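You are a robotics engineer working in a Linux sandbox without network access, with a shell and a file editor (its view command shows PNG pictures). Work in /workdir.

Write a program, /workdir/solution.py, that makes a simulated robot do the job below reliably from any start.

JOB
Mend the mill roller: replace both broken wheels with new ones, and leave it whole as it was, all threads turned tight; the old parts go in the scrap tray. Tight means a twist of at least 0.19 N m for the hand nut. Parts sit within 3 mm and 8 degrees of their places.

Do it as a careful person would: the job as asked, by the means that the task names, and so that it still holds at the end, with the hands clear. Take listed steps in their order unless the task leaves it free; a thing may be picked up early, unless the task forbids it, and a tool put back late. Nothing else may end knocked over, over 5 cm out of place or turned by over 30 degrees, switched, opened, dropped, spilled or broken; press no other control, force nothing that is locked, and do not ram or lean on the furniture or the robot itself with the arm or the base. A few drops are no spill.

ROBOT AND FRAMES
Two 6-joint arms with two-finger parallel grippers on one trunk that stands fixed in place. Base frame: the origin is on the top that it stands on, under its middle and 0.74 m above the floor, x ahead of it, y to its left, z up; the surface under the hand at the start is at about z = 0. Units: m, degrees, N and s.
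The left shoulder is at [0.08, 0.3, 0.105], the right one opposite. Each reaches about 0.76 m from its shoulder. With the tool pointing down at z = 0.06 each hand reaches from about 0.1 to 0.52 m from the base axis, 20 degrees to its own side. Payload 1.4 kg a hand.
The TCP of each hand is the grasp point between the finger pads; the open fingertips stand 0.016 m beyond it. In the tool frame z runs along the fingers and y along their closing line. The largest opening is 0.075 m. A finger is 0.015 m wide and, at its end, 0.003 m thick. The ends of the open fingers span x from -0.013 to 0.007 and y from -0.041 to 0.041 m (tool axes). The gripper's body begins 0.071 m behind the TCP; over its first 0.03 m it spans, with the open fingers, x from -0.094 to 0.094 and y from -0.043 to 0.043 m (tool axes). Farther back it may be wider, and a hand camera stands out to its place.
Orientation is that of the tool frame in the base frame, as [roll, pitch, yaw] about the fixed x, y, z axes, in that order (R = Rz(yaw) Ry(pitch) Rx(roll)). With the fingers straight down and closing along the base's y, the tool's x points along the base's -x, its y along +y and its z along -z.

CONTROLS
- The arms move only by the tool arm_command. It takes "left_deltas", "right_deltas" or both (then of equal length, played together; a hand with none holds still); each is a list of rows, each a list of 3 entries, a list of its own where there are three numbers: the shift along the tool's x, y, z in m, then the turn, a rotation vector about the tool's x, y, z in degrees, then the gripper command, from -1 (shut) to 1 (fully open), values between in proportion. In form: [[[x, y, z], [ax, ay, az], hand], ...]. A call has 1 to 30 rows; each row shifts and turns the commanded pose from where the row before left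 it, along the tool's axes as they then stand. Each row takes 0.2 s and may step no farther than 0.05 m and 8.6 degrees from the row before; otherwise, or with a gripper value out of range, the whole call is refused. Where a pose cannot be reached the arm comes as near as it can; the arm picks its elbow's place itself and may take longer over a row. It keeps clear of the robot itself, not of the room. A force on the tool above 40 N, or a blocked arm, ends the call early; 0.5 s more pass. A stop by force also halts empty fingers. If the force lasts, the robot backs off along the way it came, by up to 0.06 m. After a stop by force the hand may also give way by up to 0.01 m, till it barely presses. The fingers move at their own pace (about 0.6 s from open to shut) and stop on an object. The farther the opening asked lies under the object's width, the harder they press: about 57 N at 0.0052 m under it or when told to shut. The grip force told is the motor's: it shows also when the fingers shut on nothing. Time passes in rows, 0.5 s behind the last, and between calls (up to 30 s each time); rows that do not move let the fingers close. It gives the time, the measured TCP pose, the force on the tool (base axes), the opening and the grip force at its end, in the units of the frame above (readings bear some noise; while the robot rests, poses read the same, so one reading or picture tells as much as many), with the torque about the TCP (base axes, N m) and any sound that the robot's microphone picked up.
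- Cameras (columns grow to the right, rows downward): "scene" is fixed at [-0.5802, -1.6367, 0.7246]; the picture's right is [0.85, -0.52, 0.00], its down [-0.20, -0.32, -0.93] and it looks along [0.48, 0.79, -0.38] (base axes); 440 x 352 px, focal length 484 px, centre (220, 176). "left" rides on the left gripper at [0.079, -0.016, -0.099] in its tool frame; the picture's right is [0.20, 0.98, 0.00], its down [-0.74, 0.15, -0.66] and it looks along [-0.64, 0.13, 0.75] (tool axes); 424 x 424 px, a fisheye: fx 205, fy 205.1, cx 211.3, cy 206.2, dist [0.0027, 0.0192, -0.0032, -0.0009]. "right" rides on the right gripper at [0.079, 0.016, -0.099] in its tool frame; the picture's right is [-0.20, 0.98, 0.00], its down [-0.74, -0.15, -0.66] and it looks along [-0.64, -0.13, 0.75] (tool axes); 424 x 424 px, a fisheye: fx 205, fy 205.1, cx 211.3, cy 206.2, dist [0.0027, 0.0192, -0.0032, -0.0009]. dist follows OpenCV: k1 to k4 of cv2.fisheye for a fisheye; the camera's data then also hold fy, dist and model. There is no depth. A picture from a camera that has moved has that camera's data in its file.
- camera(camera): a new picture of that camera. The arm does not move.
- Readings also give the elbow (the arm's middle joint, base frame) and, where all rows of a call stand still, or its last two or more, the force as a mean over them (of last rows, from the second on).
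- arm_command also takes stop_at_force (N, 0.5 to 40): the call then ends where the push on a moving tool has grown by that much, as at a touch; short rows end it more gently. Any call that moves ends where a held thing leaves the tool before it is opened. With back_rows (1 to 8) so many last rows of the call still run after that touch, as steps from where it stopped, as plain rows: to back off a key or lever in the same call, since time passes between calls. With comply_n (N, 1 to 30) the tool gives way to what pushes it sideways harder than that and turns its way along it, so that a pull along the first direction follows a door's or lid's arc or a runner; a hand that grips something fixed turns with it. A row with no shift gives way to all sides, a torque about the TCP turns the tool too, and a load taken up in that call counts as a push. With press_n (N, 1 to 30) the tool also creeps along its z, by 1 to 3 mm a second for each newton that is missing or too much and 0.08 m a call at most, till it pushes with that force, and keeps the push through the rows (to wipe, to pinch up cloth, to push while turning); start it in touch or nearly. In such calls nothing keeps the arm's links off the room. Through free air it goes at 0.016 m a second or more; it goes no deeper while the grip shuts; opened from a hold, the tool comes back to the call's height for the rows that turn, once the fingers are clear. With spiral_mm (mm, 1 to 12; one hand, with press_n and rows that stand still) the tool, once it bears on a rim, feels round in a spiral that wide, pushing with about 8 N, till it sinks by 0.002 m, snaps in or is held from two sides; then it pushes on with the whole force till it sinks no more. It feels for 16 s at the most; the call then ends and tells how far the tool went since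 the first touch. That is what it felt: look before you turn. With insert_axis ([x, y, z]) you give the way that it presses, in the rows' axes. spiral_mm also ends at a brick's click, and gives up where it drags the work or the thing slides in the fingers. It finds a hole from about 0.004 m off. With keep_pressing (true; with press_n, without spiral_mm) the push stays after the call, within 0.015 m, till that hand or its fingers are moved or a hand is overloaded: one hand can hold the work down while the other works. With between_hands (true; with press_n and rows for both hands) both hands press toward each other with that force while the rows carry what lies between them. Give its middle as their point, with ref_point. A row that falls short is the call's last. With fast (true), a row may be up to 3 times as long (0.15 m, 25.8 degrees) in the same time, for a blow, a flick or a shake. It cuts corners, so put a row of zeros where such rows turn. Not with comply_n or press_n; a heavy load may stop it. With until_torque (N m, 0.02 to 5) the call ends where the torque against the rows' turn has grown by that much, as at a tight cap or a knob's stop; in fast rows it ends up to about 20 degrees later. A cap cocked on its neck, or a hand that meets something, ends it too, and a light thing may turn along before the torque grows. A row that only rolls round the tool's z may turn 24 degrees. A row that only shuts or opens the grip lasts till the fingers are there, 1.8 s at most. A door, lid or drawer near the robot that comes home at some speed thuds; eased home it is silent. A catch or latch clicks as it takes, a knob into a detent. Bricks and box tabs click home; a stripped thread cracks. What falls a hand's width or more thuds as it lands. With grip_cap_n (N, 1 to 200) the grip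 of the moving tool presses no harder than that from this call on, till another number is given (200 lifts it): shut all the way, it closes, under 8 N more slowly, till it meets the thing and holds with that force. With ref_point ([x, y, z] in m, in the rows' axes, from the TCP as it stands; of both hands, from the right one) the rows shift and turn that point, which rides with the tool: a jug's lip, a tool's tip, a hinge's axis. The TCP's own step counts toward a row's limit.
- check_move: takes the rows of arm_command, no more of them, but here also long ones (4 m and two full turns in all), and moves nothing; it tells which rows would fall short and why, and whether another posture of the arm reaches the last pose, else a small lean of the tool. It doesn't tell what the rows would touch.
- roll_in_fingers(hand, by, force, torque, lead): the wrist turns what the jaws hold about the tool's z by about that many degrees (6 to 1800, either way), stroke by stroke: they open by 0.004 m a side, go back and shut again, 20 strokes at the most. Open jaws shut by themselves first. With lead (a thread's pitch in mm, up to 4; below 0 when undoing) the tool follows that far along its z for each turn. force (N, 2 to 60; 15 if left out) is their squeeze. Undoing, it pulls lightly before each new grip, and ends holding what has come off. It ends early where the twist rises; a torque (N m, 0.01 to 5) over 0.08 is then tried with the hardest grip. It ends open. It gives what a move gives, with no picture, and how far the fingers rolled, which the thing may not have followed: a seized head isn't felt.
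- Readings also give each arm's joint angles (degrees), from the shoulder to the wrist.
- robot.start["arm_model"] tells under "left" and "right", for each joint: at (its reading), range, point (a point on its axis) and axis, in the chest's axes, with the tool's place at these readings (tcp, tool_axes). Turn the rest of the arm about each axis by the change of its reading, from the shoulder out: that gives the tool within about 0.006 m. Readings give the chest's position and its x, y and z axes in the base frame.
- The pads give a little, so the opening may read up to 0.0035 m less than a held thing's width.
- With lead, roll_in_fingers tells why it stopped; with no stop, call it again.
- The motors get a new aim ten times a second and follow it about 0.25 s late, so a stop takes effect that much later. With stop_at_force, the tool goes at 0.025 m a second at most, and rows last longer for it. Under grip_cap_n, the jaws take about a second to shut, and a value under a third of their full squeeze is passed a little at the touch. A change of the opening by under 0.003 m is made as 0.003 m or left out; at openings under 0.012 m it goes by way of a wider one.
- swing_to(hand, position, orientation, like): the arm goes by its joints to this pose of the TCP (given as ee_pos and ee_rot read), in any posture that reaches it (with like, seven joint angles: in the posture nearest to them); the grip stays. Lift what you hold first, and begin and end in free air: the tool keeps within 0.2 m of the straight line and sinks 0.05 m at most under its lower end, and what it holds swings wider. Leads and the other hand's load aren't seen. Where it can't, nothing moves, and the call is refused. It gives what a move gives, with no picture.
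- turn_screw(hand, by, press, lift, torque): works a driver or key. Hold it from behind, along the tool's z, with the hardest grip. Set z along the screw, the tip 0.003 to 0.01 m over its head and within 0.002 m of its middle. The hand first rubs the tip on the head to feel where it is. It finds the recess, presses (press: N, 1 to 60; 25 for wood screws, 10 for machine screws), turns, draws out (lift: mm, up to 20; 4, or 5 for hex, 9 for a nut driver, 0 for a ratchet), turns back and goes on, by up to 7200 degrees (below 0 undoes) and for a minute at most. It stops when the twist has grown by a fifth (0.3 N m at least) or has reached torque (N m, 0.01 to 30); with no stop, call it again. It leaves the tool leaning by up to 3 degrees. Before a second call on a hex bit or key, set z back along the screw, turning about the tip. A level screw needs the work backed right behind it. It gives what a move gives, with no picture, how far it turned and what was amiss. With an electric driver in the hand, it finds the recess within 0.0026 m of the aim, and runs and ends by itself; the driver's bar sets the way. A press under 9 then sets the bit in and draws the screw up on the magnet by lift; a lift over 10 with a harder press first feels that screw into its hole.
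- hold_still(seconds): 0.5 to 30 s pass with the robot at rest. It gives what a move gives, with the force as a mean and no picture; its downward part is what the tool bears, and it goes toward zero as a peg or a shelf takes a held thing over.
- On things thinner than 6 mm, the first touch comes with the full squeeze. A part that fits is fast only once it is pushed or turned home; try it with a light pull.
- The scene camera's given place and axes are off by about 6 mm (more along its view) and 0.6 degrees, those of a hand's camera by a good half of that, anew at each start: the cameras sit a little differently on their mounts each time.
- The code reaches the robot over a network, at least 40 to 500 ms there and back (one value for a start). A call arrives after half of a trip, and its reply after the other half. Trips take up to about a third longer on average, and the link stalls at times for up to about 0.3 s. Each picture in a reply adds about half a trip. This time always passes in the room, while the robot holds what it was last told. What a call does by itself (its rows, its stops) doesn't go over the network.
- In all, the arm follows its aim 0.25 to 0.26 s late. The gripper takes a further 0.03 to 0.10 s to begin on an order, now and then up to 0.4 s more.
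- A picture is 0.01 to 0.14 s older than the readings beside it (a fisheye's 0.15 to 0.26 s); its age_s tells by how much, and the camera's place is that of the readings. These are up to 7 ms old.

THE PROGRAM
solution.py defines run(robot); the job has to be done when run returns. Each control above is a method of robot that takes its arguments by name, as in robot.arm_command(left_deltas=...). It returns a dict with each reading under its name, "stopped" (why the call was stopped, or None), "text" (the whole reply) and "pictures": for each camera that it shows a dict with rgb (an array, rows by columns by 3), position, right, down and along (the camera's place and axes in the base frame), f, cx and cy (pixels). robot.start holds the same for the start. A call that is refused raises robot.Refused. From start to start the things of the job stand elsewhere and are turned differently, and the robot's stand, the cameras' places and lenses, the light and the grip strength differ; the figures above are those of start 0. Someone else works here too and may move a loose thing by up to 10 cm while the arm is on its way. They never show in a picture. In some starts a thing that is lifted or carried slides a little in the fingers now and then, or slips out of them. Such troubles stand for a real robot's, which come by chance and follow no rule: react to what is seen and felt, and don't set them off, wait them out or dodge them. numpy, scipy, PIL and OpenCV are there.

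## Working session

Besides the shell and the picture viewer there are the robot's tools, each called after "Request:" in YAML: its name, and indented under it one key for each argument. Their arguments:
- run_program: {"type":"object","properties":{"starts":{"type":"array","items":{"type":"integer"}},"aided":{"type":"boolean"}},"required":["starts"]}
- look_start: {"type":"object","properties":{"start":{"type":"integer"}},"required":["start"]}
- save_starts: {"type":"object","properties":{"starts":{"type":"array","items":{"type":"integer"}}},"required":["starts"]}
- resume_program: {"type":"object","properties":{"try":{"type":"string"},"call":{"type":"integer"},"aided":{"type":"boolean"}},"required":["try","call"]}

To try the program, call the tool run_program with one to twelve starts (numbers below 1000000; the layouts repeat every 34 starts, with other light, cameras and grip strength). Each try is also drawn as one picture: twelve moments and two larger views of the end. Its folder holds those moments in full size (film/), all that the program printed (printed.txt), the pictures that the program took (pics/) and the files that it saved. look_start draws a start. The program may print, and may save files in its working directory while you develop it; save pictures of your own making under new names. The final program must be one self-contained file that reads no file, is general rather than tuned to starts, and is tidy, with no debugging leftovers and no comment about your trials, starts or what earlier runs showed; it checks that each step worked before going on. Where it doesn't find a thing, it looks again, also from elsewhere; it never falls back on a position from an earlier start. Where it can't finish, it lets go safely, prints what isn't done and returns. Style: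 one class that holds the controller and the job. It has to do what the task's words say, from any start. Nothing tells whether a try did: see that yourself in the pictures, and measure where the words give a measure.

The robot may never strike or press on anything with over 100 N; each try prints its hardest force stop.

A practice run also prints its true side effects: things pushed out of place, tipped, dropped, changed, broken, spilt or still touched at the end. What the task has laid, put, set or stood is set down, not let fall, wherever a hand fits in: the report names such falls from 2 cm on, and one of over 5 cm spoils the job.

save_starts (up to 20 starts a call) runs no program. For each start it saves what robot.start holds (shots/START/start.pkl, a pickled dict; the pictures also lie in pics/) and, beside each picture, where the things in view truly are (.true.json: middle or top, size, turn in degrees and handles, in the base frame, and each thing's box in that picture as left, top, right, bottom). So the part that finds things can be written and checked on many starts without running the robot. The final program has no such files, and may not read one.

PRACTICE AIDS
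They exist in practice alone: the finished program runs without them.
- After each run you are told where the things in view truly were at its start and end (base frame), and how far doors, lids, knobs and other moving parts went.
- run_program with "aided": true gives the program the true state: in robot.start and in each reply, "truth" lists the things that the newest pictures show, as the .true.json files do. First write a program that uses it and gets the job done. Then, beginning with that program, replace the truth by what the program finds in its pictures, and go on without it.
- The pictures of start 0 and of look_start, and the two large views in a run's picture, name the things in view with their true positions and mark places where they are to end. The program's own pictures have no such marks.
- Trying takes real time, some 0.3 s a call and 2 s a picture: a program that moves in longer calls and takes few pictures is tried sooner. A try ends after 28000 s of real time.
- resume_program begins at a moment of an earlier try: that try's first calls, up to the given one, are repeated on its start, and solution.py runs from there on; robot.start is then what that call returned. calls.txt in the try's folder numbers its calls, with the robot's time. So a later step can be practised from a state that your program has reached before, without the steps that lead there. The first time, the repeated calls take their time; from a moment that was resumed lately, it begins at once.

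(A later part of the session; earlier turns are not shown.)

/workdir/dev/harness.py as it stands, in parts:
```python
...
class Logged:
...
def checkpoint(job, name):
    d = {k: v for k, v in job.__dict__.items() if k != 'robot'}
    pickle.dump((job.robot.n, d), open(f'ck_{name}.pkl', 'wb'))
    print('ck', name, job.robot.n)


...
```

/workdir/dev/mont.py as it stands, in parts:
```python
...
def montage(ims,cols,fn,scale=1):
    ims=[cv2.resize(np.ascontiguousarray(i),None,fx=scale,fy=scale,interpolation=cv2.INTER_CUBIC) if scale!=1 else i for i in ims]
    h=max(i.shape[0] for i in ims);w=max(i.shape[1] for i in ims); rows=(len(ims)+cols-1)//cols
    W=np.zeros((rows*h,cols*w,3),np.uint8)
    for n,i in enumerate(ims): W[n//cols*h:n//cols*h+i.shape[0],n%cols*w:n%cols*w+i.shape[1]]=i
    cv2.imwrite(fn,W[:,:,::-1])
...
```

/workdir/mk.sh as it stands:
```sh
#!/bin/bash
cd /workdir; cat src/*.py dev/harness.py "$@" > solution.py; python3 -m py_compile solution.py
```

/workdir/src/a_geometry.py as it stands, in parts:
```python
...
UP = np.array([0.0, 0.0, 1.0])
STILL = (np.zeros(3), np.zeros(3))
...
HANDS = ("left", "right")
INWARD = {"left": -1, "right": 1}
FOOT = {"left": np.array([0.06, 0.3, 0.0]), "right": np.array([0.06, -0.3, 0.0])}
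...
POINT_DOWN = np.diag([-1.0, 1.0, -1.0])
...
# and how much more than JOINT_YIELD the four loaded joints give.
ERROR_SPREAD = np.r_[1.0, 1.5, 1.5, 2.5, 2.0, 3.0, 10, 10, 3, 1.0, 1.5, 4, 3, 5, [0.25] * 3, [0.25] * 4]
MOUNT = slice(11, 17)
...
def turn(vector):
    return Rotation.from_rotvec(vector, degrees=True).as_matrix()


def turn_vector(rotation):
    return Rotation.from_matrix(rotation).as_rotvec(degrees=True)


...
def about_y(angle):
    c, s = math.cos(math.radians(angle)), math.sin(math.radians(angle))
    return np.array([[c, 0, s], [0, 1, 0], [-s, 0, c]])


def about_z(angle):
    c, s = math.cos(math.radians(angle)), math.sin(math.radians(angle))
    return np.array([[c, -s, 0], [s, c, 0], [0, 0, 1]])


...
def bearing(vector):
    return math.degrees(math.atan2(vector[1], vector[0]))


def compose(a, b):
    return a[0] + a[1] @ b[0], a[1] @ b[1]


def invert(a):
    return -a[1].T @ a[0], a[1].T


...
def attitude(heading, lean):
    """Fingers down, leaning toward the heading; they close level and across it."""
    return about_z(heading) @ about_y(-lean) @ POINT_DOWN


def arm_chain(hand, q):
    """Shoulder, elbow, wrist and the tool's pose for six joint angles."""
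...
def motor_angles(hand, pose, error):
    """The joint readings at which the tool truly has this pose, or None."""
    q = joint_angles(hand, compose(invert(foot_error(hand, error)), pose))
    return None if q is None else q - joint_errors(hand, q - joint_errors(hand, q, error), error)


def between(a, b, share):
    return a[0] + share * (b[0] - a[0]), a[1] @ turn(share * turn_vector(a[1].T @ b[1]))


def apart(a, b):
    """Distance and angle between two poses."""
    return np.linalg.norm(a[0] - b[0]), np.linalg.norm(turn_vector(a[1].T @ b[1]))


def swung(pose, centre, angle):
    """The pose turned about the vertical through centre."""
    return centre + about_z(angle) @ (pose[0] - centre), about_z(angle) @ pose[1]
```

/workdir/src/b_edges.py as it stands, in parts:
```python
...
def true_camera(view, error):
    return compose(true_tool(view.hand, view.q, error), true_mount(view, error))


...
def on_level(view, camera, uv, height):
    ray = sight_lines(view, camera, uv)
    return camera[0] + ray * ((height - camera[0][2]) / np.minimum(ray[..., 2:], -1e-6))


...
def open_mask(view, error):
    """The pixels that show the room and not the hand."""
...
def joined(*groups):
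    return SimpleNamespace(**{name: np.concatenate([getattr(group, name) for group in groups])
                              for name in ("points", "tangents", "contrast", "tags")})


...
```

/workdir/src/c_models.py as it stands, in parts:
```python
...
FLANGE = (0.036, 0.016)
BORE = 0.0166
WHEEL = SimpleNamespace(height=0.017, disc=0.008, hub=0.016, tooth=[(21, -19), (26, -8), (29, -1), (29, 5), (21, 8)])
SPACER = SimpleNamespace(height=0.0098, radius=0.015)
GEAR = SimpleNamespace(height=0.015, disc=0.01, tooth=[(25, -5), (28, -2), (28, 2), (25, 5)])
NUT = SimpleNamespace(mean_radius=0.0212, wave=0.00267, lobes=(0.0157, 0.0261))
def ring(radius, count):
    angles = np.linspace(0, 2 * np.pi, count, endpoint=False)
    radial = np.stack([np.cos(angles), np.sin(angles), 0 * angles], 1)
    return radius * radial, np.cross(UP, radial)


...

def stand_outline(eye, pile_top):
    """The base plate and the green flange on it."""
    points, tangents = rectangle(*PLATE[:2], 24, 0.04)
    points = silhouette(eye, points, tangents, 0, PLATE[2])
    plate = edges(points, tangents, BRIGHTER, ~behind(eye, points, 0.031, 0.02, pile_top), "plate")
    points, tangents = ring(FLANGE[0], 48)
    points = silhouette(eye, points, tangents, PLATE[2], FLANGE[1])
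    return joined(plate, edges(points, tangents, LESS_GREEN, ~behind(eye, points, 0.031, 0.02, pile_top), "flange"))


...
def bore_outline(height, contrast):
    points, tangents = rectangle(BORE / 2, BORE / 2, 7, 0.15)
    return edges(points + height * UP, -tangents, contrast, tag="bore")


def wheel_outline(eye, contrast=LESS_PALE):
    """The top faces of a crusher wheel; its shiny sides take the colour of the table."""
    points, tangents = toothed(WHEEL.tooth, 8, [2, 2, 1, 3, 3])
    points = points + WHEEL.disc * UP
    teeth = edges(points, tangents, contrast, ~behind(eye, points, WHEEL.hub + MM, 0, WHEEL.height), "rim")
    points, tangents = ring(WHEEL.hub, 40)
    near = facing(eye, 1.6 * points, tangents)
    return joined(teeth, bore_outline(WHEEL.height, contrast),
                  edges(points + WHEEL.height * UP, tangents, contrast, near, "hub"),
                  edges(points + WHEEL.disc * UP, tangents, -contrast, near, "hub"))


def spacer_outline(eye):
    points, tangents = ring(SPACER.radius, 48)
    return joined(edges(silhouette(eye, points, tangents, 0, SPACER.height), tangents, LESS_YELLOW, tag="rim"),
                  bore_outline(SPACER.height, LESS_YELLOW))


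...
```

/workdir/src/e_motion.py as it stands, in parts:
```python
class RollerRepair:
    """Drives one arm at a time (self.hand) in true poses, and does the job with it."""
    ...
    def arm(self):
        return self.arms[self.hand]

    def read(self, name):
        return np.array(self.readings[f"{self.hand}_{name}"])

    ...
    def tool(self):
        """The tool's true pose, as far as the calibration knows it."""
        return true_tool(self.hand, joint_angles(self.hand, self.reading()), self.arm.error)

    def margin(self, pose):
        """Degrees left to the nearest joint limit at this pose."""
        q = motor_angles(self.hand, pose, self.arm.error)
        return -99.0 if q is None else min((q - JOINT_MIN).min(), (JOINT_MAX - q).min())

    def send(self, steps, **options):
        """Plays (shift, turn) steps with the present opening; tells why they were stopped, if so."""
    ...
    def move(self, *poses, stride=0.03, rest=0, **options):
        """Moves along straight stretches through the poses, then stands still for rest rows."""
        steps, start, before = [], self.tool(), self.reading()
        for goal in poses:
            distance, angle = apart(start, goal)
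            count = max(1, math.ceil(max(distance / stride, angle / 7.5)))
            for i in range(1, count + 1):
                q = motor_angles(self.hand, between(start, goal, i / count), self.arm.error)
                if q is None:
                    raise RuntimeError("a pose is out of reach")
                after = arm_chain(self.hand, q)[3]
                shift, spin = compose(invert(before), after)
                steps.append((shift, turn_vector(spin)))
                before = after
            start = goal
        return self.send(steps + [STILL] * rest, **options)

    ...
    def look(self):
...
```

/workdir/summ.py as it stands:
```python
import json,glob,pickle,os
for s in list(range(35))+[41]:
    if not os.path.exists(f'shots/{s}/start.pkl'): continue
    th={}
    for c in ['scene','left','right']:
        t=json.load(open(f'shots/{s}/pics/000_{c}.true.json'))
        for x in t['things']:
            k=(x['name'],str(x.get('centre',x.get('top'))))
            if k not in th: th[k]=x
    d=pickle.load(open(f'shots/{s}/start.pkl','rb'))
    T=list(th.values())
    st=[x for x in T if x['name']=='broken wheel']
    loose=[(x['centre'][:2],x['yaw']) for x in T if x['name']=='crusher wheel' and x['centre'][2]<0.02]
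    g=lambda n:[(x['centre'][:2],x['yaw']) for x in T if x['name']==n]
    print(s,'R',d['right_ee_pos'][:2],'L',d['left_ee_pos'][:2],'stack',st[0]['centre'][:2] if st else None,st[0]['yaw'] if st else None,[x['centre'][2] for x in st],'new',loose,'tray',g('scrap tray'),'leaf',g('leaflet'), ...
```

```bash
cd /workdir && sed -i 's/for s in list(range(35))+\[41\]:/import sys\nfor s in ([int(a) for a in sys.argv[1:]] or list(range(35))+[41]):/' summ.py && python3 summ.py 109 143 177 36 48 51 1000 2001 3002 4003 5004 6005 7006 8007 9008 54 56 58 46; python3 -c "
for s in (109,143,177,36,48,51,1000,2001,3002,4003,5004,6005,7006,8007,9008,54,56,58,46): print(s,s%34,end='; ')"; rm dev/n1.pkl
```

```text
109 R [0.3987, -0.2978] L [0.3995, 0.2973] stack [0.125, -0.2] -90.0 [0.088, 0.115] new [([0.174, 0.209], -49.0)] tray [([0.09, -0.5], -90.0)] leaf [([0.334, -0.543], -76.0)] hop [([0.398, 0.24], -82.0)] set()
143 R [0.399, -0.2998] L [0.3991, 0.2972] stack [0.125, -0.2] -90.0 [0.088, 0.115] new [([0.174, 0.209], -49.0), ([0.069, -0.078], 1.0)] tray [([0.09, -0.5], -90.0)] leaf [([0.336, -0.543], -76.0)] hop [([0.398, 0.24], -82.0)] set()
177 R [0.3992, -0.2997] L [0.3991, 0.2974] stack [0.125, -0.2] -90.0 [0.088, 0.115] new [([0.174, 0.209], -49.0), ([0.069, -0.078], 1.0)] tray [([0.09, -0.5], -90.0)] leaf [([0.336, -0.543], -76.0)] hop [([0.398, 0.24], -82.0)] set()
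36 R [0.3986, -0.2975] L [0.3971, 0.2971] stack [0.194, 0.159] 45.0 [0.088, 0.115] new [([0.093, 0.054], -16.0), ([0.235, -0.048], 17.0)] tray [([0.431, 0.346], 45.0)] leaf [([0.248, 0.577], 30.0)] hop [] set()
48 R [0.3975, -0.2973] L [0.3987, 0.2972] stack [0.194, 0.159] 45.0 [0.088, 0.115] new [([0.185, 0.003], 86.0), ([0.101, 0.057], 89.0)] tray [([0.431, 0.346], 45.0)] leaf [([0.29, 0.573], 33.0)] hop [] set()
51 R [0.3989, -0.297] L [0.3981, 0.2973] stack [0.194, 0.159] 45.0 [0.088, 0.115] new [([0.169, -0.071], -46.0), ([0.277, 0.035], 134.0)] tray [([0.431, 0.346], 45.0)] leaf [([0.247, 0.558], 29.0)] hop [] set()
1000 R [0.3975, -0.2974] L [0.3986, 0.2971] stack [0.194, 0.159] 45.0 [0.088, 0.115] new [([0.185, 0.003], 86.0), ([0.101, 0.057], 89.0)] tray [([0.431, 0.346], 45.0)] leaf [([0.29, 0.573], 33.0)] hop [] set()
2001 R [0.3063, -0.2976] L [0.3073, 0.2977] stack [0.225, -0.2] -90.0 [0.088, 0.115] new [([0.146, 0.021], -130.0), ([0.407, -0.015], -122.0)] tray [([0.19, -0.5], -90.0)] leaf [([0.419, -0.384], -105.0)] hop [([0.5, 0.24], -82.0)] set()
3002 R [0.3996, -0.2982] L [0.3078, 0.2974] stack [0.225, -0.15] -90.0 [0.088, 0.115] new [([0.118, -0.034], 76.0), ([0.199, 0.207], -132.0)] tray [([0.19, -0.45], -90.0)] leaf [([0.488, -0.463], -95.0)] hop [([0.5, 0.29], -82.0)] set()
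4003 R [0.3886, -0.2208] L [0.3072, 0.2971] stack [0.225, -0.2] -90.0 [0.088, 0.115] new [([0.186, -0.027], -81.0), ([0.266, 0.192], -172.0)] tray [([0.19, -0.5], -90.0)] leaf [([0.409, -0.495], -93.0)] hop [([0.5, 0.24], -82.0)] set()
5004 R [0.3894, -0.2189] L [0.3074, 0.2972] stack [0.225, -0.2] -90.0 [0.088, 0.115] new [([0.31, 0.032], 36.0), ([0.209, -0.031], 178.0)] tray [([0.19, -0.5], -90.0)] leaf [([0.451, -0.502], -111.0)] hop [([0.5, 0.24], -82.0)] set()
6005 R [0.3873, -0.2194] L [0.3071, 0.2973] stack [0.225, -0.2] -90.0 [0.088, 0.115] new [([0.382, -0.219], -63.0), ([0.239, 0.038], 154.0)] tray [([0.19, -0.5], -90.0)] leaf [([0.421, -0.571], -104.0)] hop [([0.5, 0.24], -82.0)] set()
7006 R [0.3987, -0.2974] L [0.3969, 0.297] stack None None [] new [] tray [([0.431, 0.346], 45.0)] leaf [([0.248, 0.577], 30.0)] hop [] set()
8007 R [0.3986, -0.2968] L [0.3988, 0.2972] stack [0.194, 0.159] 45.0 [0.088, 0.115] new [([0.169, -0.071], -46.0), ([0.277, 0.035], 134.0)] tray [([0.431, 0.346], 45.0)] leaf [([0.247, 0.558], 29.0)] hop [] set()
9008 R [0.3883, -0.2192] L [0.3078, 0.2975] stack [0.225, -0.2] -90.0 [0.088, 0.115] new [([0.147, 0.189], -65.0)] tray [([0.19, -0.5], -90.0)] leaf [([0.478, -0.354], -103.0)] hop [([0.5, 0.24], -82.0)] set()
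54 R [0.3885, -0.2195] L [0.3061, 0.2975] stack [0.225, -0.2] -90.0 [0.088, 0.115] new [([0.371, 0.017], -169.0), ([0.068, -0.098], 77.0)] tray [([0.19, -0.5], -90.0)] leaf [([0.434, -0.521], -79.0)] hop [([0.5, 0.24], -82.0)] set()
56 R [0.3059, -0.2986] L [0.3077, 0.2972] stack [0.225, -0.2] -90.0 [0.088, 0.115] new [([0.321, -0.116], 5.0)] tray [([0.19, -0.5], -90.0)] leaf [([0.468, -0.483], -75.0)] hop [([0.5, 0.24], -82.0)] set()
58 R [0.3064, -0.2975] L [0.3075, 0.2974] stack [0.225, -0.15] -90.0 [0.088, 0.115] new [([0.075, -0.166], -52.0), ([0.242, 0.063], -17.0)] tray [([0.19, -0.45], -90.0)] leaf [([0.421, -0.439], -100.0)] hop [([0.5, 0.29], -82.0)] set()
46 R [0.3974, -0.2975] L [0.397, 0.2978] stack [0.225, -0.15] -90.0 [0.088, 0.115] new [([0.407, 0.015], 116.0), ([0.263, 0.073], 9.0)] tray [([0.19, -0.45], -90.0)] leaf [([0.5, -0.28], -93.0)] hop [([0.5, 0.29], -82.0)] set()
109 7; 143 7; 177 7; 36 2; 48 14; 51 17; 1000 14; 2001 29; 3002 10; 4003 25; 5004 6; 6005 21; 7006 2; 8007 17; 9008 32; 54 20; 56 22; 58 24; 46 12; 
```

View /workdir/pics/wheel.png

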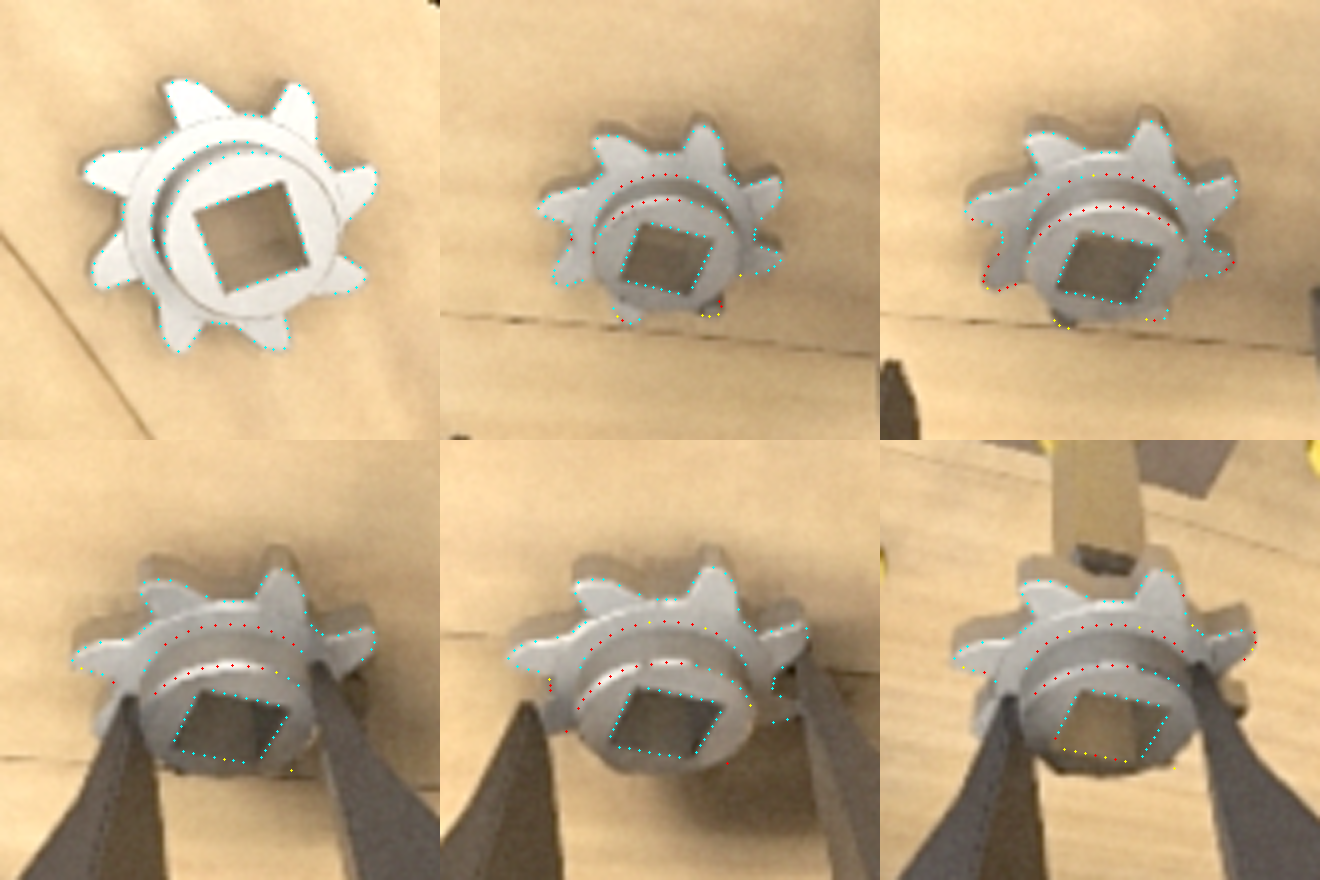

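View /workdir/pics/spacer.png

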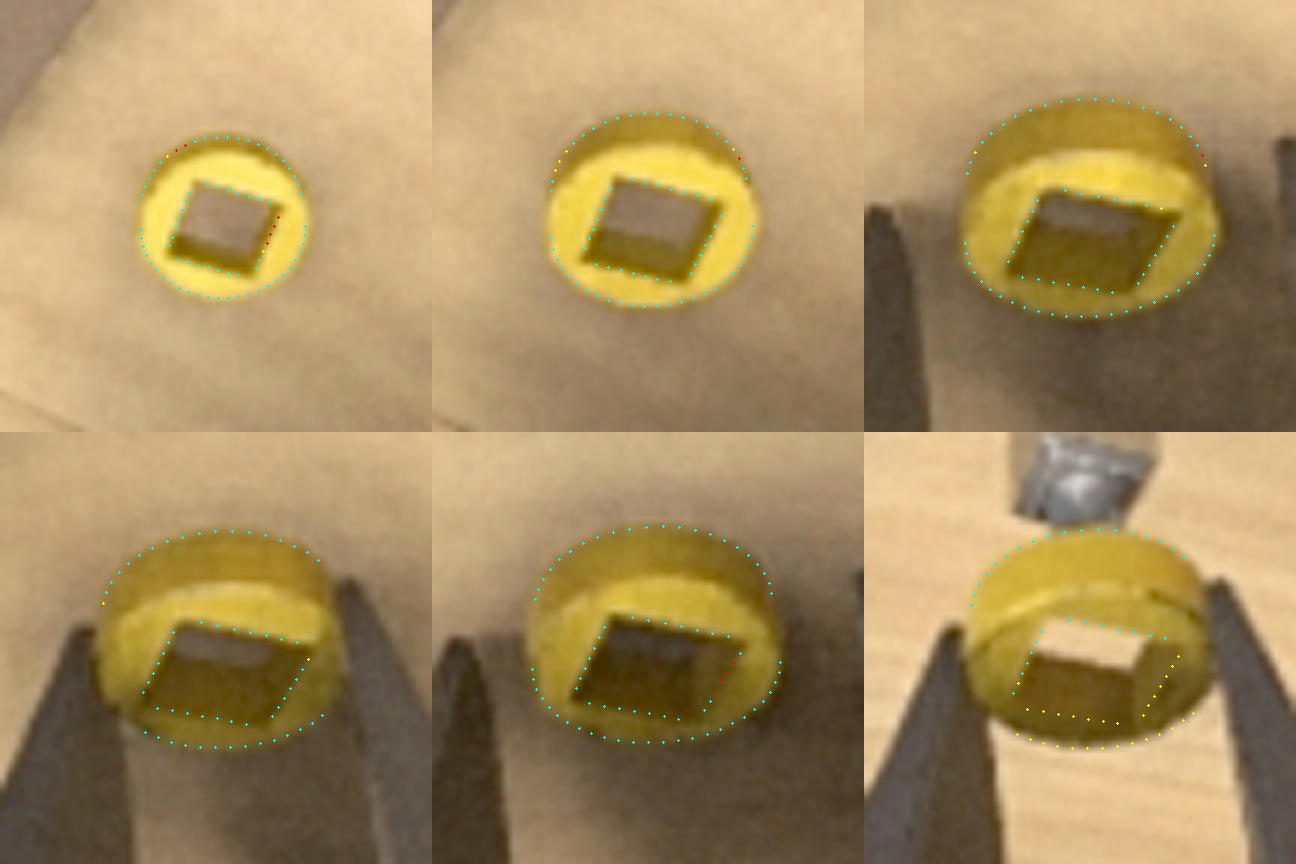

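View /workdir/pics/gear.png

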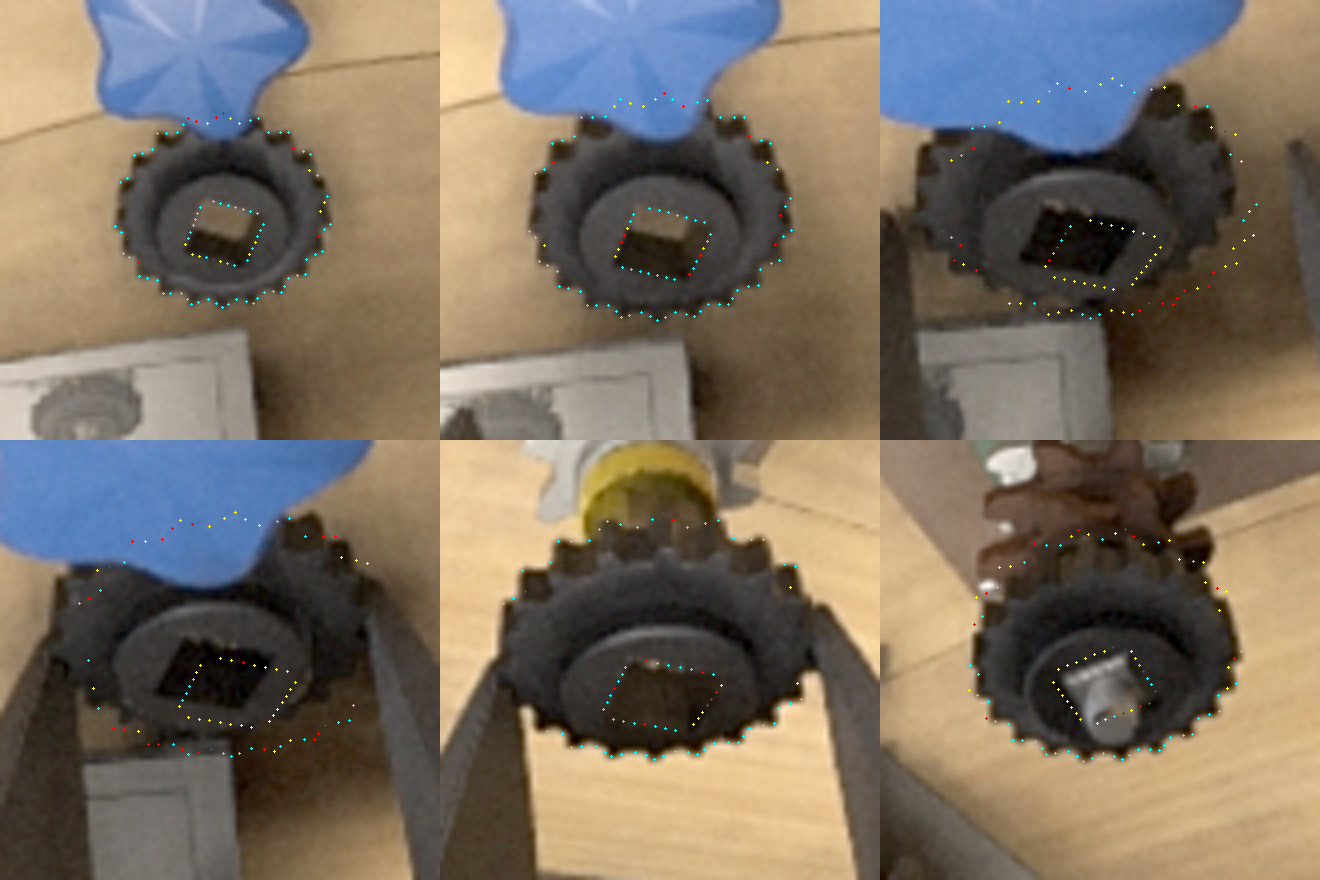

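```bash
cd /workdir && cat runs/009_start1/printed.txt | head -20; cd dev; python3 -c "
from lib import *
import json
ims=[cv2.imread(f'/workdir/shots/{s}/pics/000_scene.png')[:,:,::-1] for s in (2,12,41,25,14,32)]
montage(ims,3,'../pics/a.png',1.1)
"
```

```text
mount [ 2.37  0.87 -7.8   0.17 -0.02 -0.14] 1.0
plate [-0.22  0.43 -0.23 -0.98 -0.05  0.86  1.88 -1.11  0.85  0.53 -1.89  2.68  1.1  -7.37 -0.11 -0.08 -0.13 -0.11  0.24 -0.18 -0.36] 0.997002997002997
nut [-0.2   0.36 -0.5  -0.58 -0.02  0.83  2.03 -1.03  2.28 -0.03 -1.13  2.29  1.21 -7.01 -0.05 -0.13 -0.07 -0.25  0.11 -0.24 -0.26] {'': np.float64(0.9864864864864865), 'nut': np.float64(0.8544303797468354), 'flange': np.float64(0.9921568627450981), 'plate': np.float64(0.9940387481371088)}
ck cal 19
hd 36.0 az 31.21840276434637 0
[np.float64(5.244978882593458), np.float64(11.89036140792767), np.float64(13.810723917575203), np.float64(10.407507588823009), np.float64(2.7290016089454667)]
down p [ 229.5  -200.85  168.8 ] F [1.4 1.3 1.1] T [ 0.02  0.01 -0.03] gap 62.0 g 0.0  
set p [ 231.47 -200.11  168.07] F [-0.9  0.2 -2. ] T [-0.03 -0.01 -0.01] gap 62.0 g 0.0  
[ 231. -200.  168.]
shut p [ 231.78 -200.51  167.38] F [-1.7 -0.1  0. ] T [-0.07 -0.09 -0.08] gap 43.4 g 55.0  
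-30 -32.4 p [ 231.74 -198.69  167.53] F [2.  2.2 2.3] T [-0.33 -0.02 -0.41] gap 42.8 g 52.0  
-24 -26.7 p [ 231.89 -198.5   167.6 ] F [-0.1  2.8  0.2] T [-0.6  -0.15 -0.42] gap 42.8 g 51.6  
-18 -20.2 p [ 231.64 -197.53  167.46] F [1.3 3.2 0.9] T [-0.37 -0.17 -0.26] gap 42.8 g 51.5  
-12 -13.4 p [ 231.82 -196.88  167.44] F [ 1.8  2.8 -0.7] T [-0.29 -0.17 -0.22] gap 42.8 g 51.8  
-6 -7.2 p [ 231.31 -195.9   167.42] F [1.1 1.9 4.8] T [-0.32  0.08 -0.11] gap 42.8 g 51.6  
0 -0.6 p [ 231.01 -195.73  167.51] F [-1.9  0.5 -0.9] T [-0.01 -0.14 -0.03] gap 42.8 g 51.6  
6 5.2 p [ 230.33 -194.05  167.5 ] F [ 1.2 -1.4  1. ] T [ 0.06  0.16 -0.06] gap 42.8 g 51.5  
12 11.2 p [ 229.86 -193.67  167.51] F [0.8 1.3 0.7] T [-0.11  0.07 -0.08] gap 42.8 g 50.8  
18 17.2 p [ 229.5  -193.69  167.63] F [1.2 0.9 2.6] T [-0.23  0.11 -0.03] gap 42.7 g 50.7  
24 23.3 p [ 228.56 -193.4   167.76] F [2.1 2.7 1.6] T [-0.25  0.11 -0.06] gap 42.7 g 51.4  
```

View /workdir/pics/a.png

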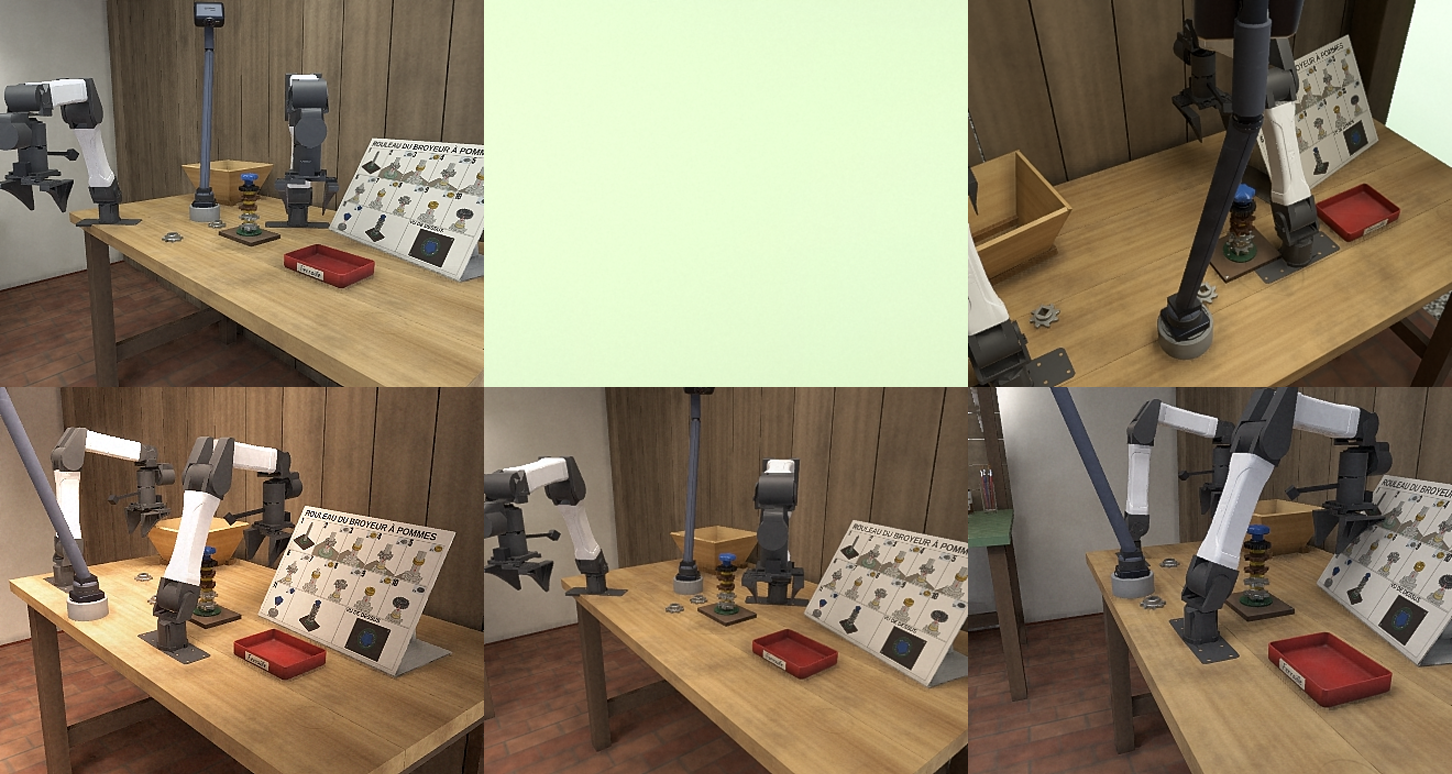

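```bash
cd /workdir && python3 - <<'EOF'
import re
s=open('src/a_geometry.py').read()
s=s.replace("ERROR_SPREAD = np.r_[1.0, 1.5, 1.5, 2.5, 2.0, 3.0, 10, 10, 3, 1.0, 1.5,","ERROR_SPREAD = np.r_[0.3, 1.5, 1.5, 2.5, 2.0, 3.0, 1, 1, 3, 1.0, 1.5,")
old=s[s.index("def between("):s.index("def apart(")]
new='''def azimuth(hand, point):
    return bearing(point - FOOT[hand])


def sweep(hand, start, goal, stride):
    """The poses after start on the way to goal; azimuth, reach and attitude change evenly."""
    first, last = azimuth(hand, start[0]), azimuth(hand, goal[0])
    a, b = swung(start, FOOT[hand], -first), swung(goal, FOOT[hand], -last)
    spin = turn_vector(a[1].T @ b[1])
    length = math.hypot(np.linalg.norm(b[0] - a[0]), math.radians(last - first) * (max(a[0][0], b[0][0]) - FOOT[hand][0]))
    angle = np.linalg.norm(a[1] @ spin + (last - first) * UP)
    count = max(1, math.ceil(max(length / stride, angle / 7.5)))
    return [swung((a[0] + share * (b[0] - a[0]), a[1] @ turn(share * spin)), FOOT[hand], first + share * (last - first))
            for share in np.arange(1, count + 1) / count]


'''
s=s.replace(old,new)
open('src/a_geometry.py','w').write(s)

s=open('src/c_models.py').read()
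s=s.replace('''WHEEL = SimpleNamespace(height=0.017, disc=0.008, hub=0.016, tooth=[(21, -19), (26, -8), (29, -1), (29, 5), (21, 8)])
SPACER = SimpleNamespace(height=0.0098, radius=0.015)
GEAR = SimpleNamespace(height=0.015, disc=0.01, tooth=[(25, -5), (28, -2), (28, 2), (25, 5)])''','''WHEEL = SimpleNamespace(height=0.017, disc=0.0073, hub=0.0155,
                        tooth=[(20.8, -19.9), (26.5, -7.1), (28.4, -0.6), (28.5, 5.5), (20.8, 9.3)])
SPACER = SimpleNamespace(height=0.0094, radius=0.0147)
GEAR = SimpleNamespace(height=0.0147, disc=0.0091, tooth=[(25.6, -4.5), (28.1, -1.4), (28.2, 2.7), (25.7, 6.0)])''')
old=s[s.index("    points, tangents = ring(WHEEL.hub, 40)"):s.index("def spacer_outline")]
s=s.replace(old,"    return joined(teeth, bore_outline(WHEEL.height, contrast))\n\n\n")
s=s.replace("BORE = 0.0166\n","BORE = 0.0166\nNUT_SEAT = 0.1485\nROLLER_TOP = 0.176\n")
s=s.replace("def stand_outline(eye, pile_top):","def stand_outline(eye, pile_top=ROLLER_TOP):")
open('src/c_models.py','w').write(s)

s=open('src/e_motion.py').read()
old=s[s.index("        for goal in poses:"):s.index("        return self.send(steps + [STILL] * rest")]
new='''        for goal in poses:
            for pose in sweep(self.hand, start, goal, stride):
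                q = motor_angles(self.hand, pose, self.arm.error)
                if q is None:
                    raise RuntimeError("a pose is out of reach")
                after = arm_chain(self.hand, q)[3]
                shift, spin = compose(invert(before), after)
                steps.append((shift, turn_vector(spin)))
                before = after
            start = goal
'''
s=s.replace(old,new)
open('src/e_motion.py','w').write(s)
EOF
cat > src/cc_colours.py <<'EOF'


# ---------------------------------------------------------------- colours

WOOD = np.array([0.2, -0.37])


def tints(view, usable):
    """Per pixel the logarithms of red/green, blue/green and green, less those of the table top."""
    rgb = cv2.GaussianBlur(view.rgb.astype(np.float32), (0, 0), 0.8) + 8
    tint = np.log(np.dstack([rgb[..., 0] / rgb[..., 1], rgb[..., 2] / rgb[..., 1], rgb[..., 1]]))
    seen, table = tint[usable], WOOD
    for tolerance in (0.35, 0.2, 0.12):
        wood = seen[np.linalg.norm(seen[:, :2] - table[:2], axis=1) < tolerance]
        table = np.median(wood if len(wood) else seen, axis=0)
    return tint - table


def is_blue(tint):
    return (tint[..., 0] < -0.4) & (tint[..., 1] > 0.55)


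def is_green(tint):
    return (tint[..., 0] < -0.38) & (tint[..., 1] < 0.3)


def blobs(view, camera, mask, height):
    """The middle and area of each patch of the mask, if it lies level at this height."""
    found = []
    for contour in cv2.findContours(mask.astype(np.uint8), cv2.RETR_EXTERNAL, cv2.CHAIN_APPROX_NONE)[0]:
        if len(contour) > 15:
            hull = cv2.convexHull(on_level(view, camera, contour[:, 0], height)[:, :2].astype(np.float32))
            moments = cv2.moments(hull)
            if moments["m00"] > 1e-5:
                found.append((np.array([moments["m10"], moments["m01"], 0]) / moments["m00"], moments["m00"]))
    return found
EOF
cat > src/f_seeing.py <<'EOF'

    def perch(self, direction, radius, height, roll=0, least_lean=15):
        """A pose in the air, given round the arm's foot, that leans as little as the wrist allows."""
        for lean in range(least_lean, 50, 2):
            pose = (FOOT[self.hand] + about_z(direction) @ [radius, 0, height],
                    about_z(direction) @ about_y(-lean) @ about_z(roll) @ POINT_DOWN)
            if self.margin(pose) > 4:
                break
        return pose

    def look_from(self, pose):
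        self.move(pose, rest=2)
        return self.look()

    def raise_arms(self):
        for self.hand in HANDS:
            position = self.tool()[0]
            direction = azimuth(self.hand, position)
            self.move((position + 0.115 * UP, attitude(direction, 25)), self.perch(direction, 0.18, 0.245))

    def stow(self):
        self.move(self.perch(azimuth(self.hand, self.tool()[0]), 0.2, 0.32))
        self.move(self.perch(-60 * INWARD[self.hand], 0.2, 0.32))

    def roller_sightings(self):
        """Yields places where a blue knob is seen above a green flange."""
        for direction, radius, height in ((20, 0.18, 0.245), (60, 0.15, 0.245), (100, 0.18, 0.245), (-30, 0.2, 0.3)):
            for self.hand in HANDS[::-1]:
                view = self.look_from(self.perch(direction * INWARD[self.hand], radius, height))
                camera, usable = true_camera(view, self.arm.error), open_mask(view, self.arm.error)
                tint = tints(view, usable)
                knobs = blobs(view, camera, usable & is_blue(tint), ROLLER_TOP - 0.005)
                flanges = blobs(view, camera, usable & is_green(tint), FLANGE[1])
                self.seen.append((view, knobs, flanges))
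                for (knob, knob_area), (flange, flange_area) in itertools.product(knobs, flanges):
                    if np.linalg.norm(knob - flange) < 0.06 and 8e-4 < knob_area < 5e-3 and 8e-4 < flange_area < 8e-3:
                        yield knob

    def find_roller(self):
        for place in self.roller_sightings():
            working, idle = sorted(HANDS, key=lambda hand: np.linalg.norm(place - FOOT[hand]))
            self.hand = idle
            self.stow()
            self.hand = working
            if self.calibrate(place):
                return
        raise RuntimeError("the roller was not found")

    def calibrate(self, place):
        """Finds the arm's errors and the roller's pose from pictures taken all round above it."""
        direction, radius = azimuth(self.hand, place), np.linalg.norm(place - FOOT[self.hand])
        self.move(self.perch(direction, max(radius, 0.14), 0.245))
        views = [self.look_from(self.perch(direction + aside, max(radius + farther, 0.125), height, roll, lean))
                 for aside, farther, height, roll, lean in (
                     (0, 0, 0.22, 0, 17), (0, 0, 0.22, 45, 19), (0, 0, 0.22, 70, 22), (0, 0.03, 0.22, 0, 15),
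                     (0, 0, 0.22, -45, 19), (0, 0, 0.22, -70, 22), (-25, -0.06, 0.225, 0, 27),
                     (0, -0.05, 0.25, 0, 35), (25, -0.06, 0.225, 0, 27))]
        self.views, self.place = views, place
        return True
EOF
cat > dev/y1.py <<'EOF'
def run(robot):
    job=RollerRepair(Logged(robot)); job.seen=[]; job.more=[]
    try:
        job.raise_arms(); job.find_roller()
        print(job.hand,job.place,len(job.seen))
        for a in (110,80,50,20,-10,-40,-70):
            job.more.append(job.look_from(job.perch(a*INWARD[job.hand],0.16,0.235)))
        print([ (d['n'],d['stopped']) for d in job.robot.log if d.get('stopped')])
    finally:
        checkpoint(job,'end')
EOF
./mk.sh dev/y1.py && echo ok
```

```text
ok
```

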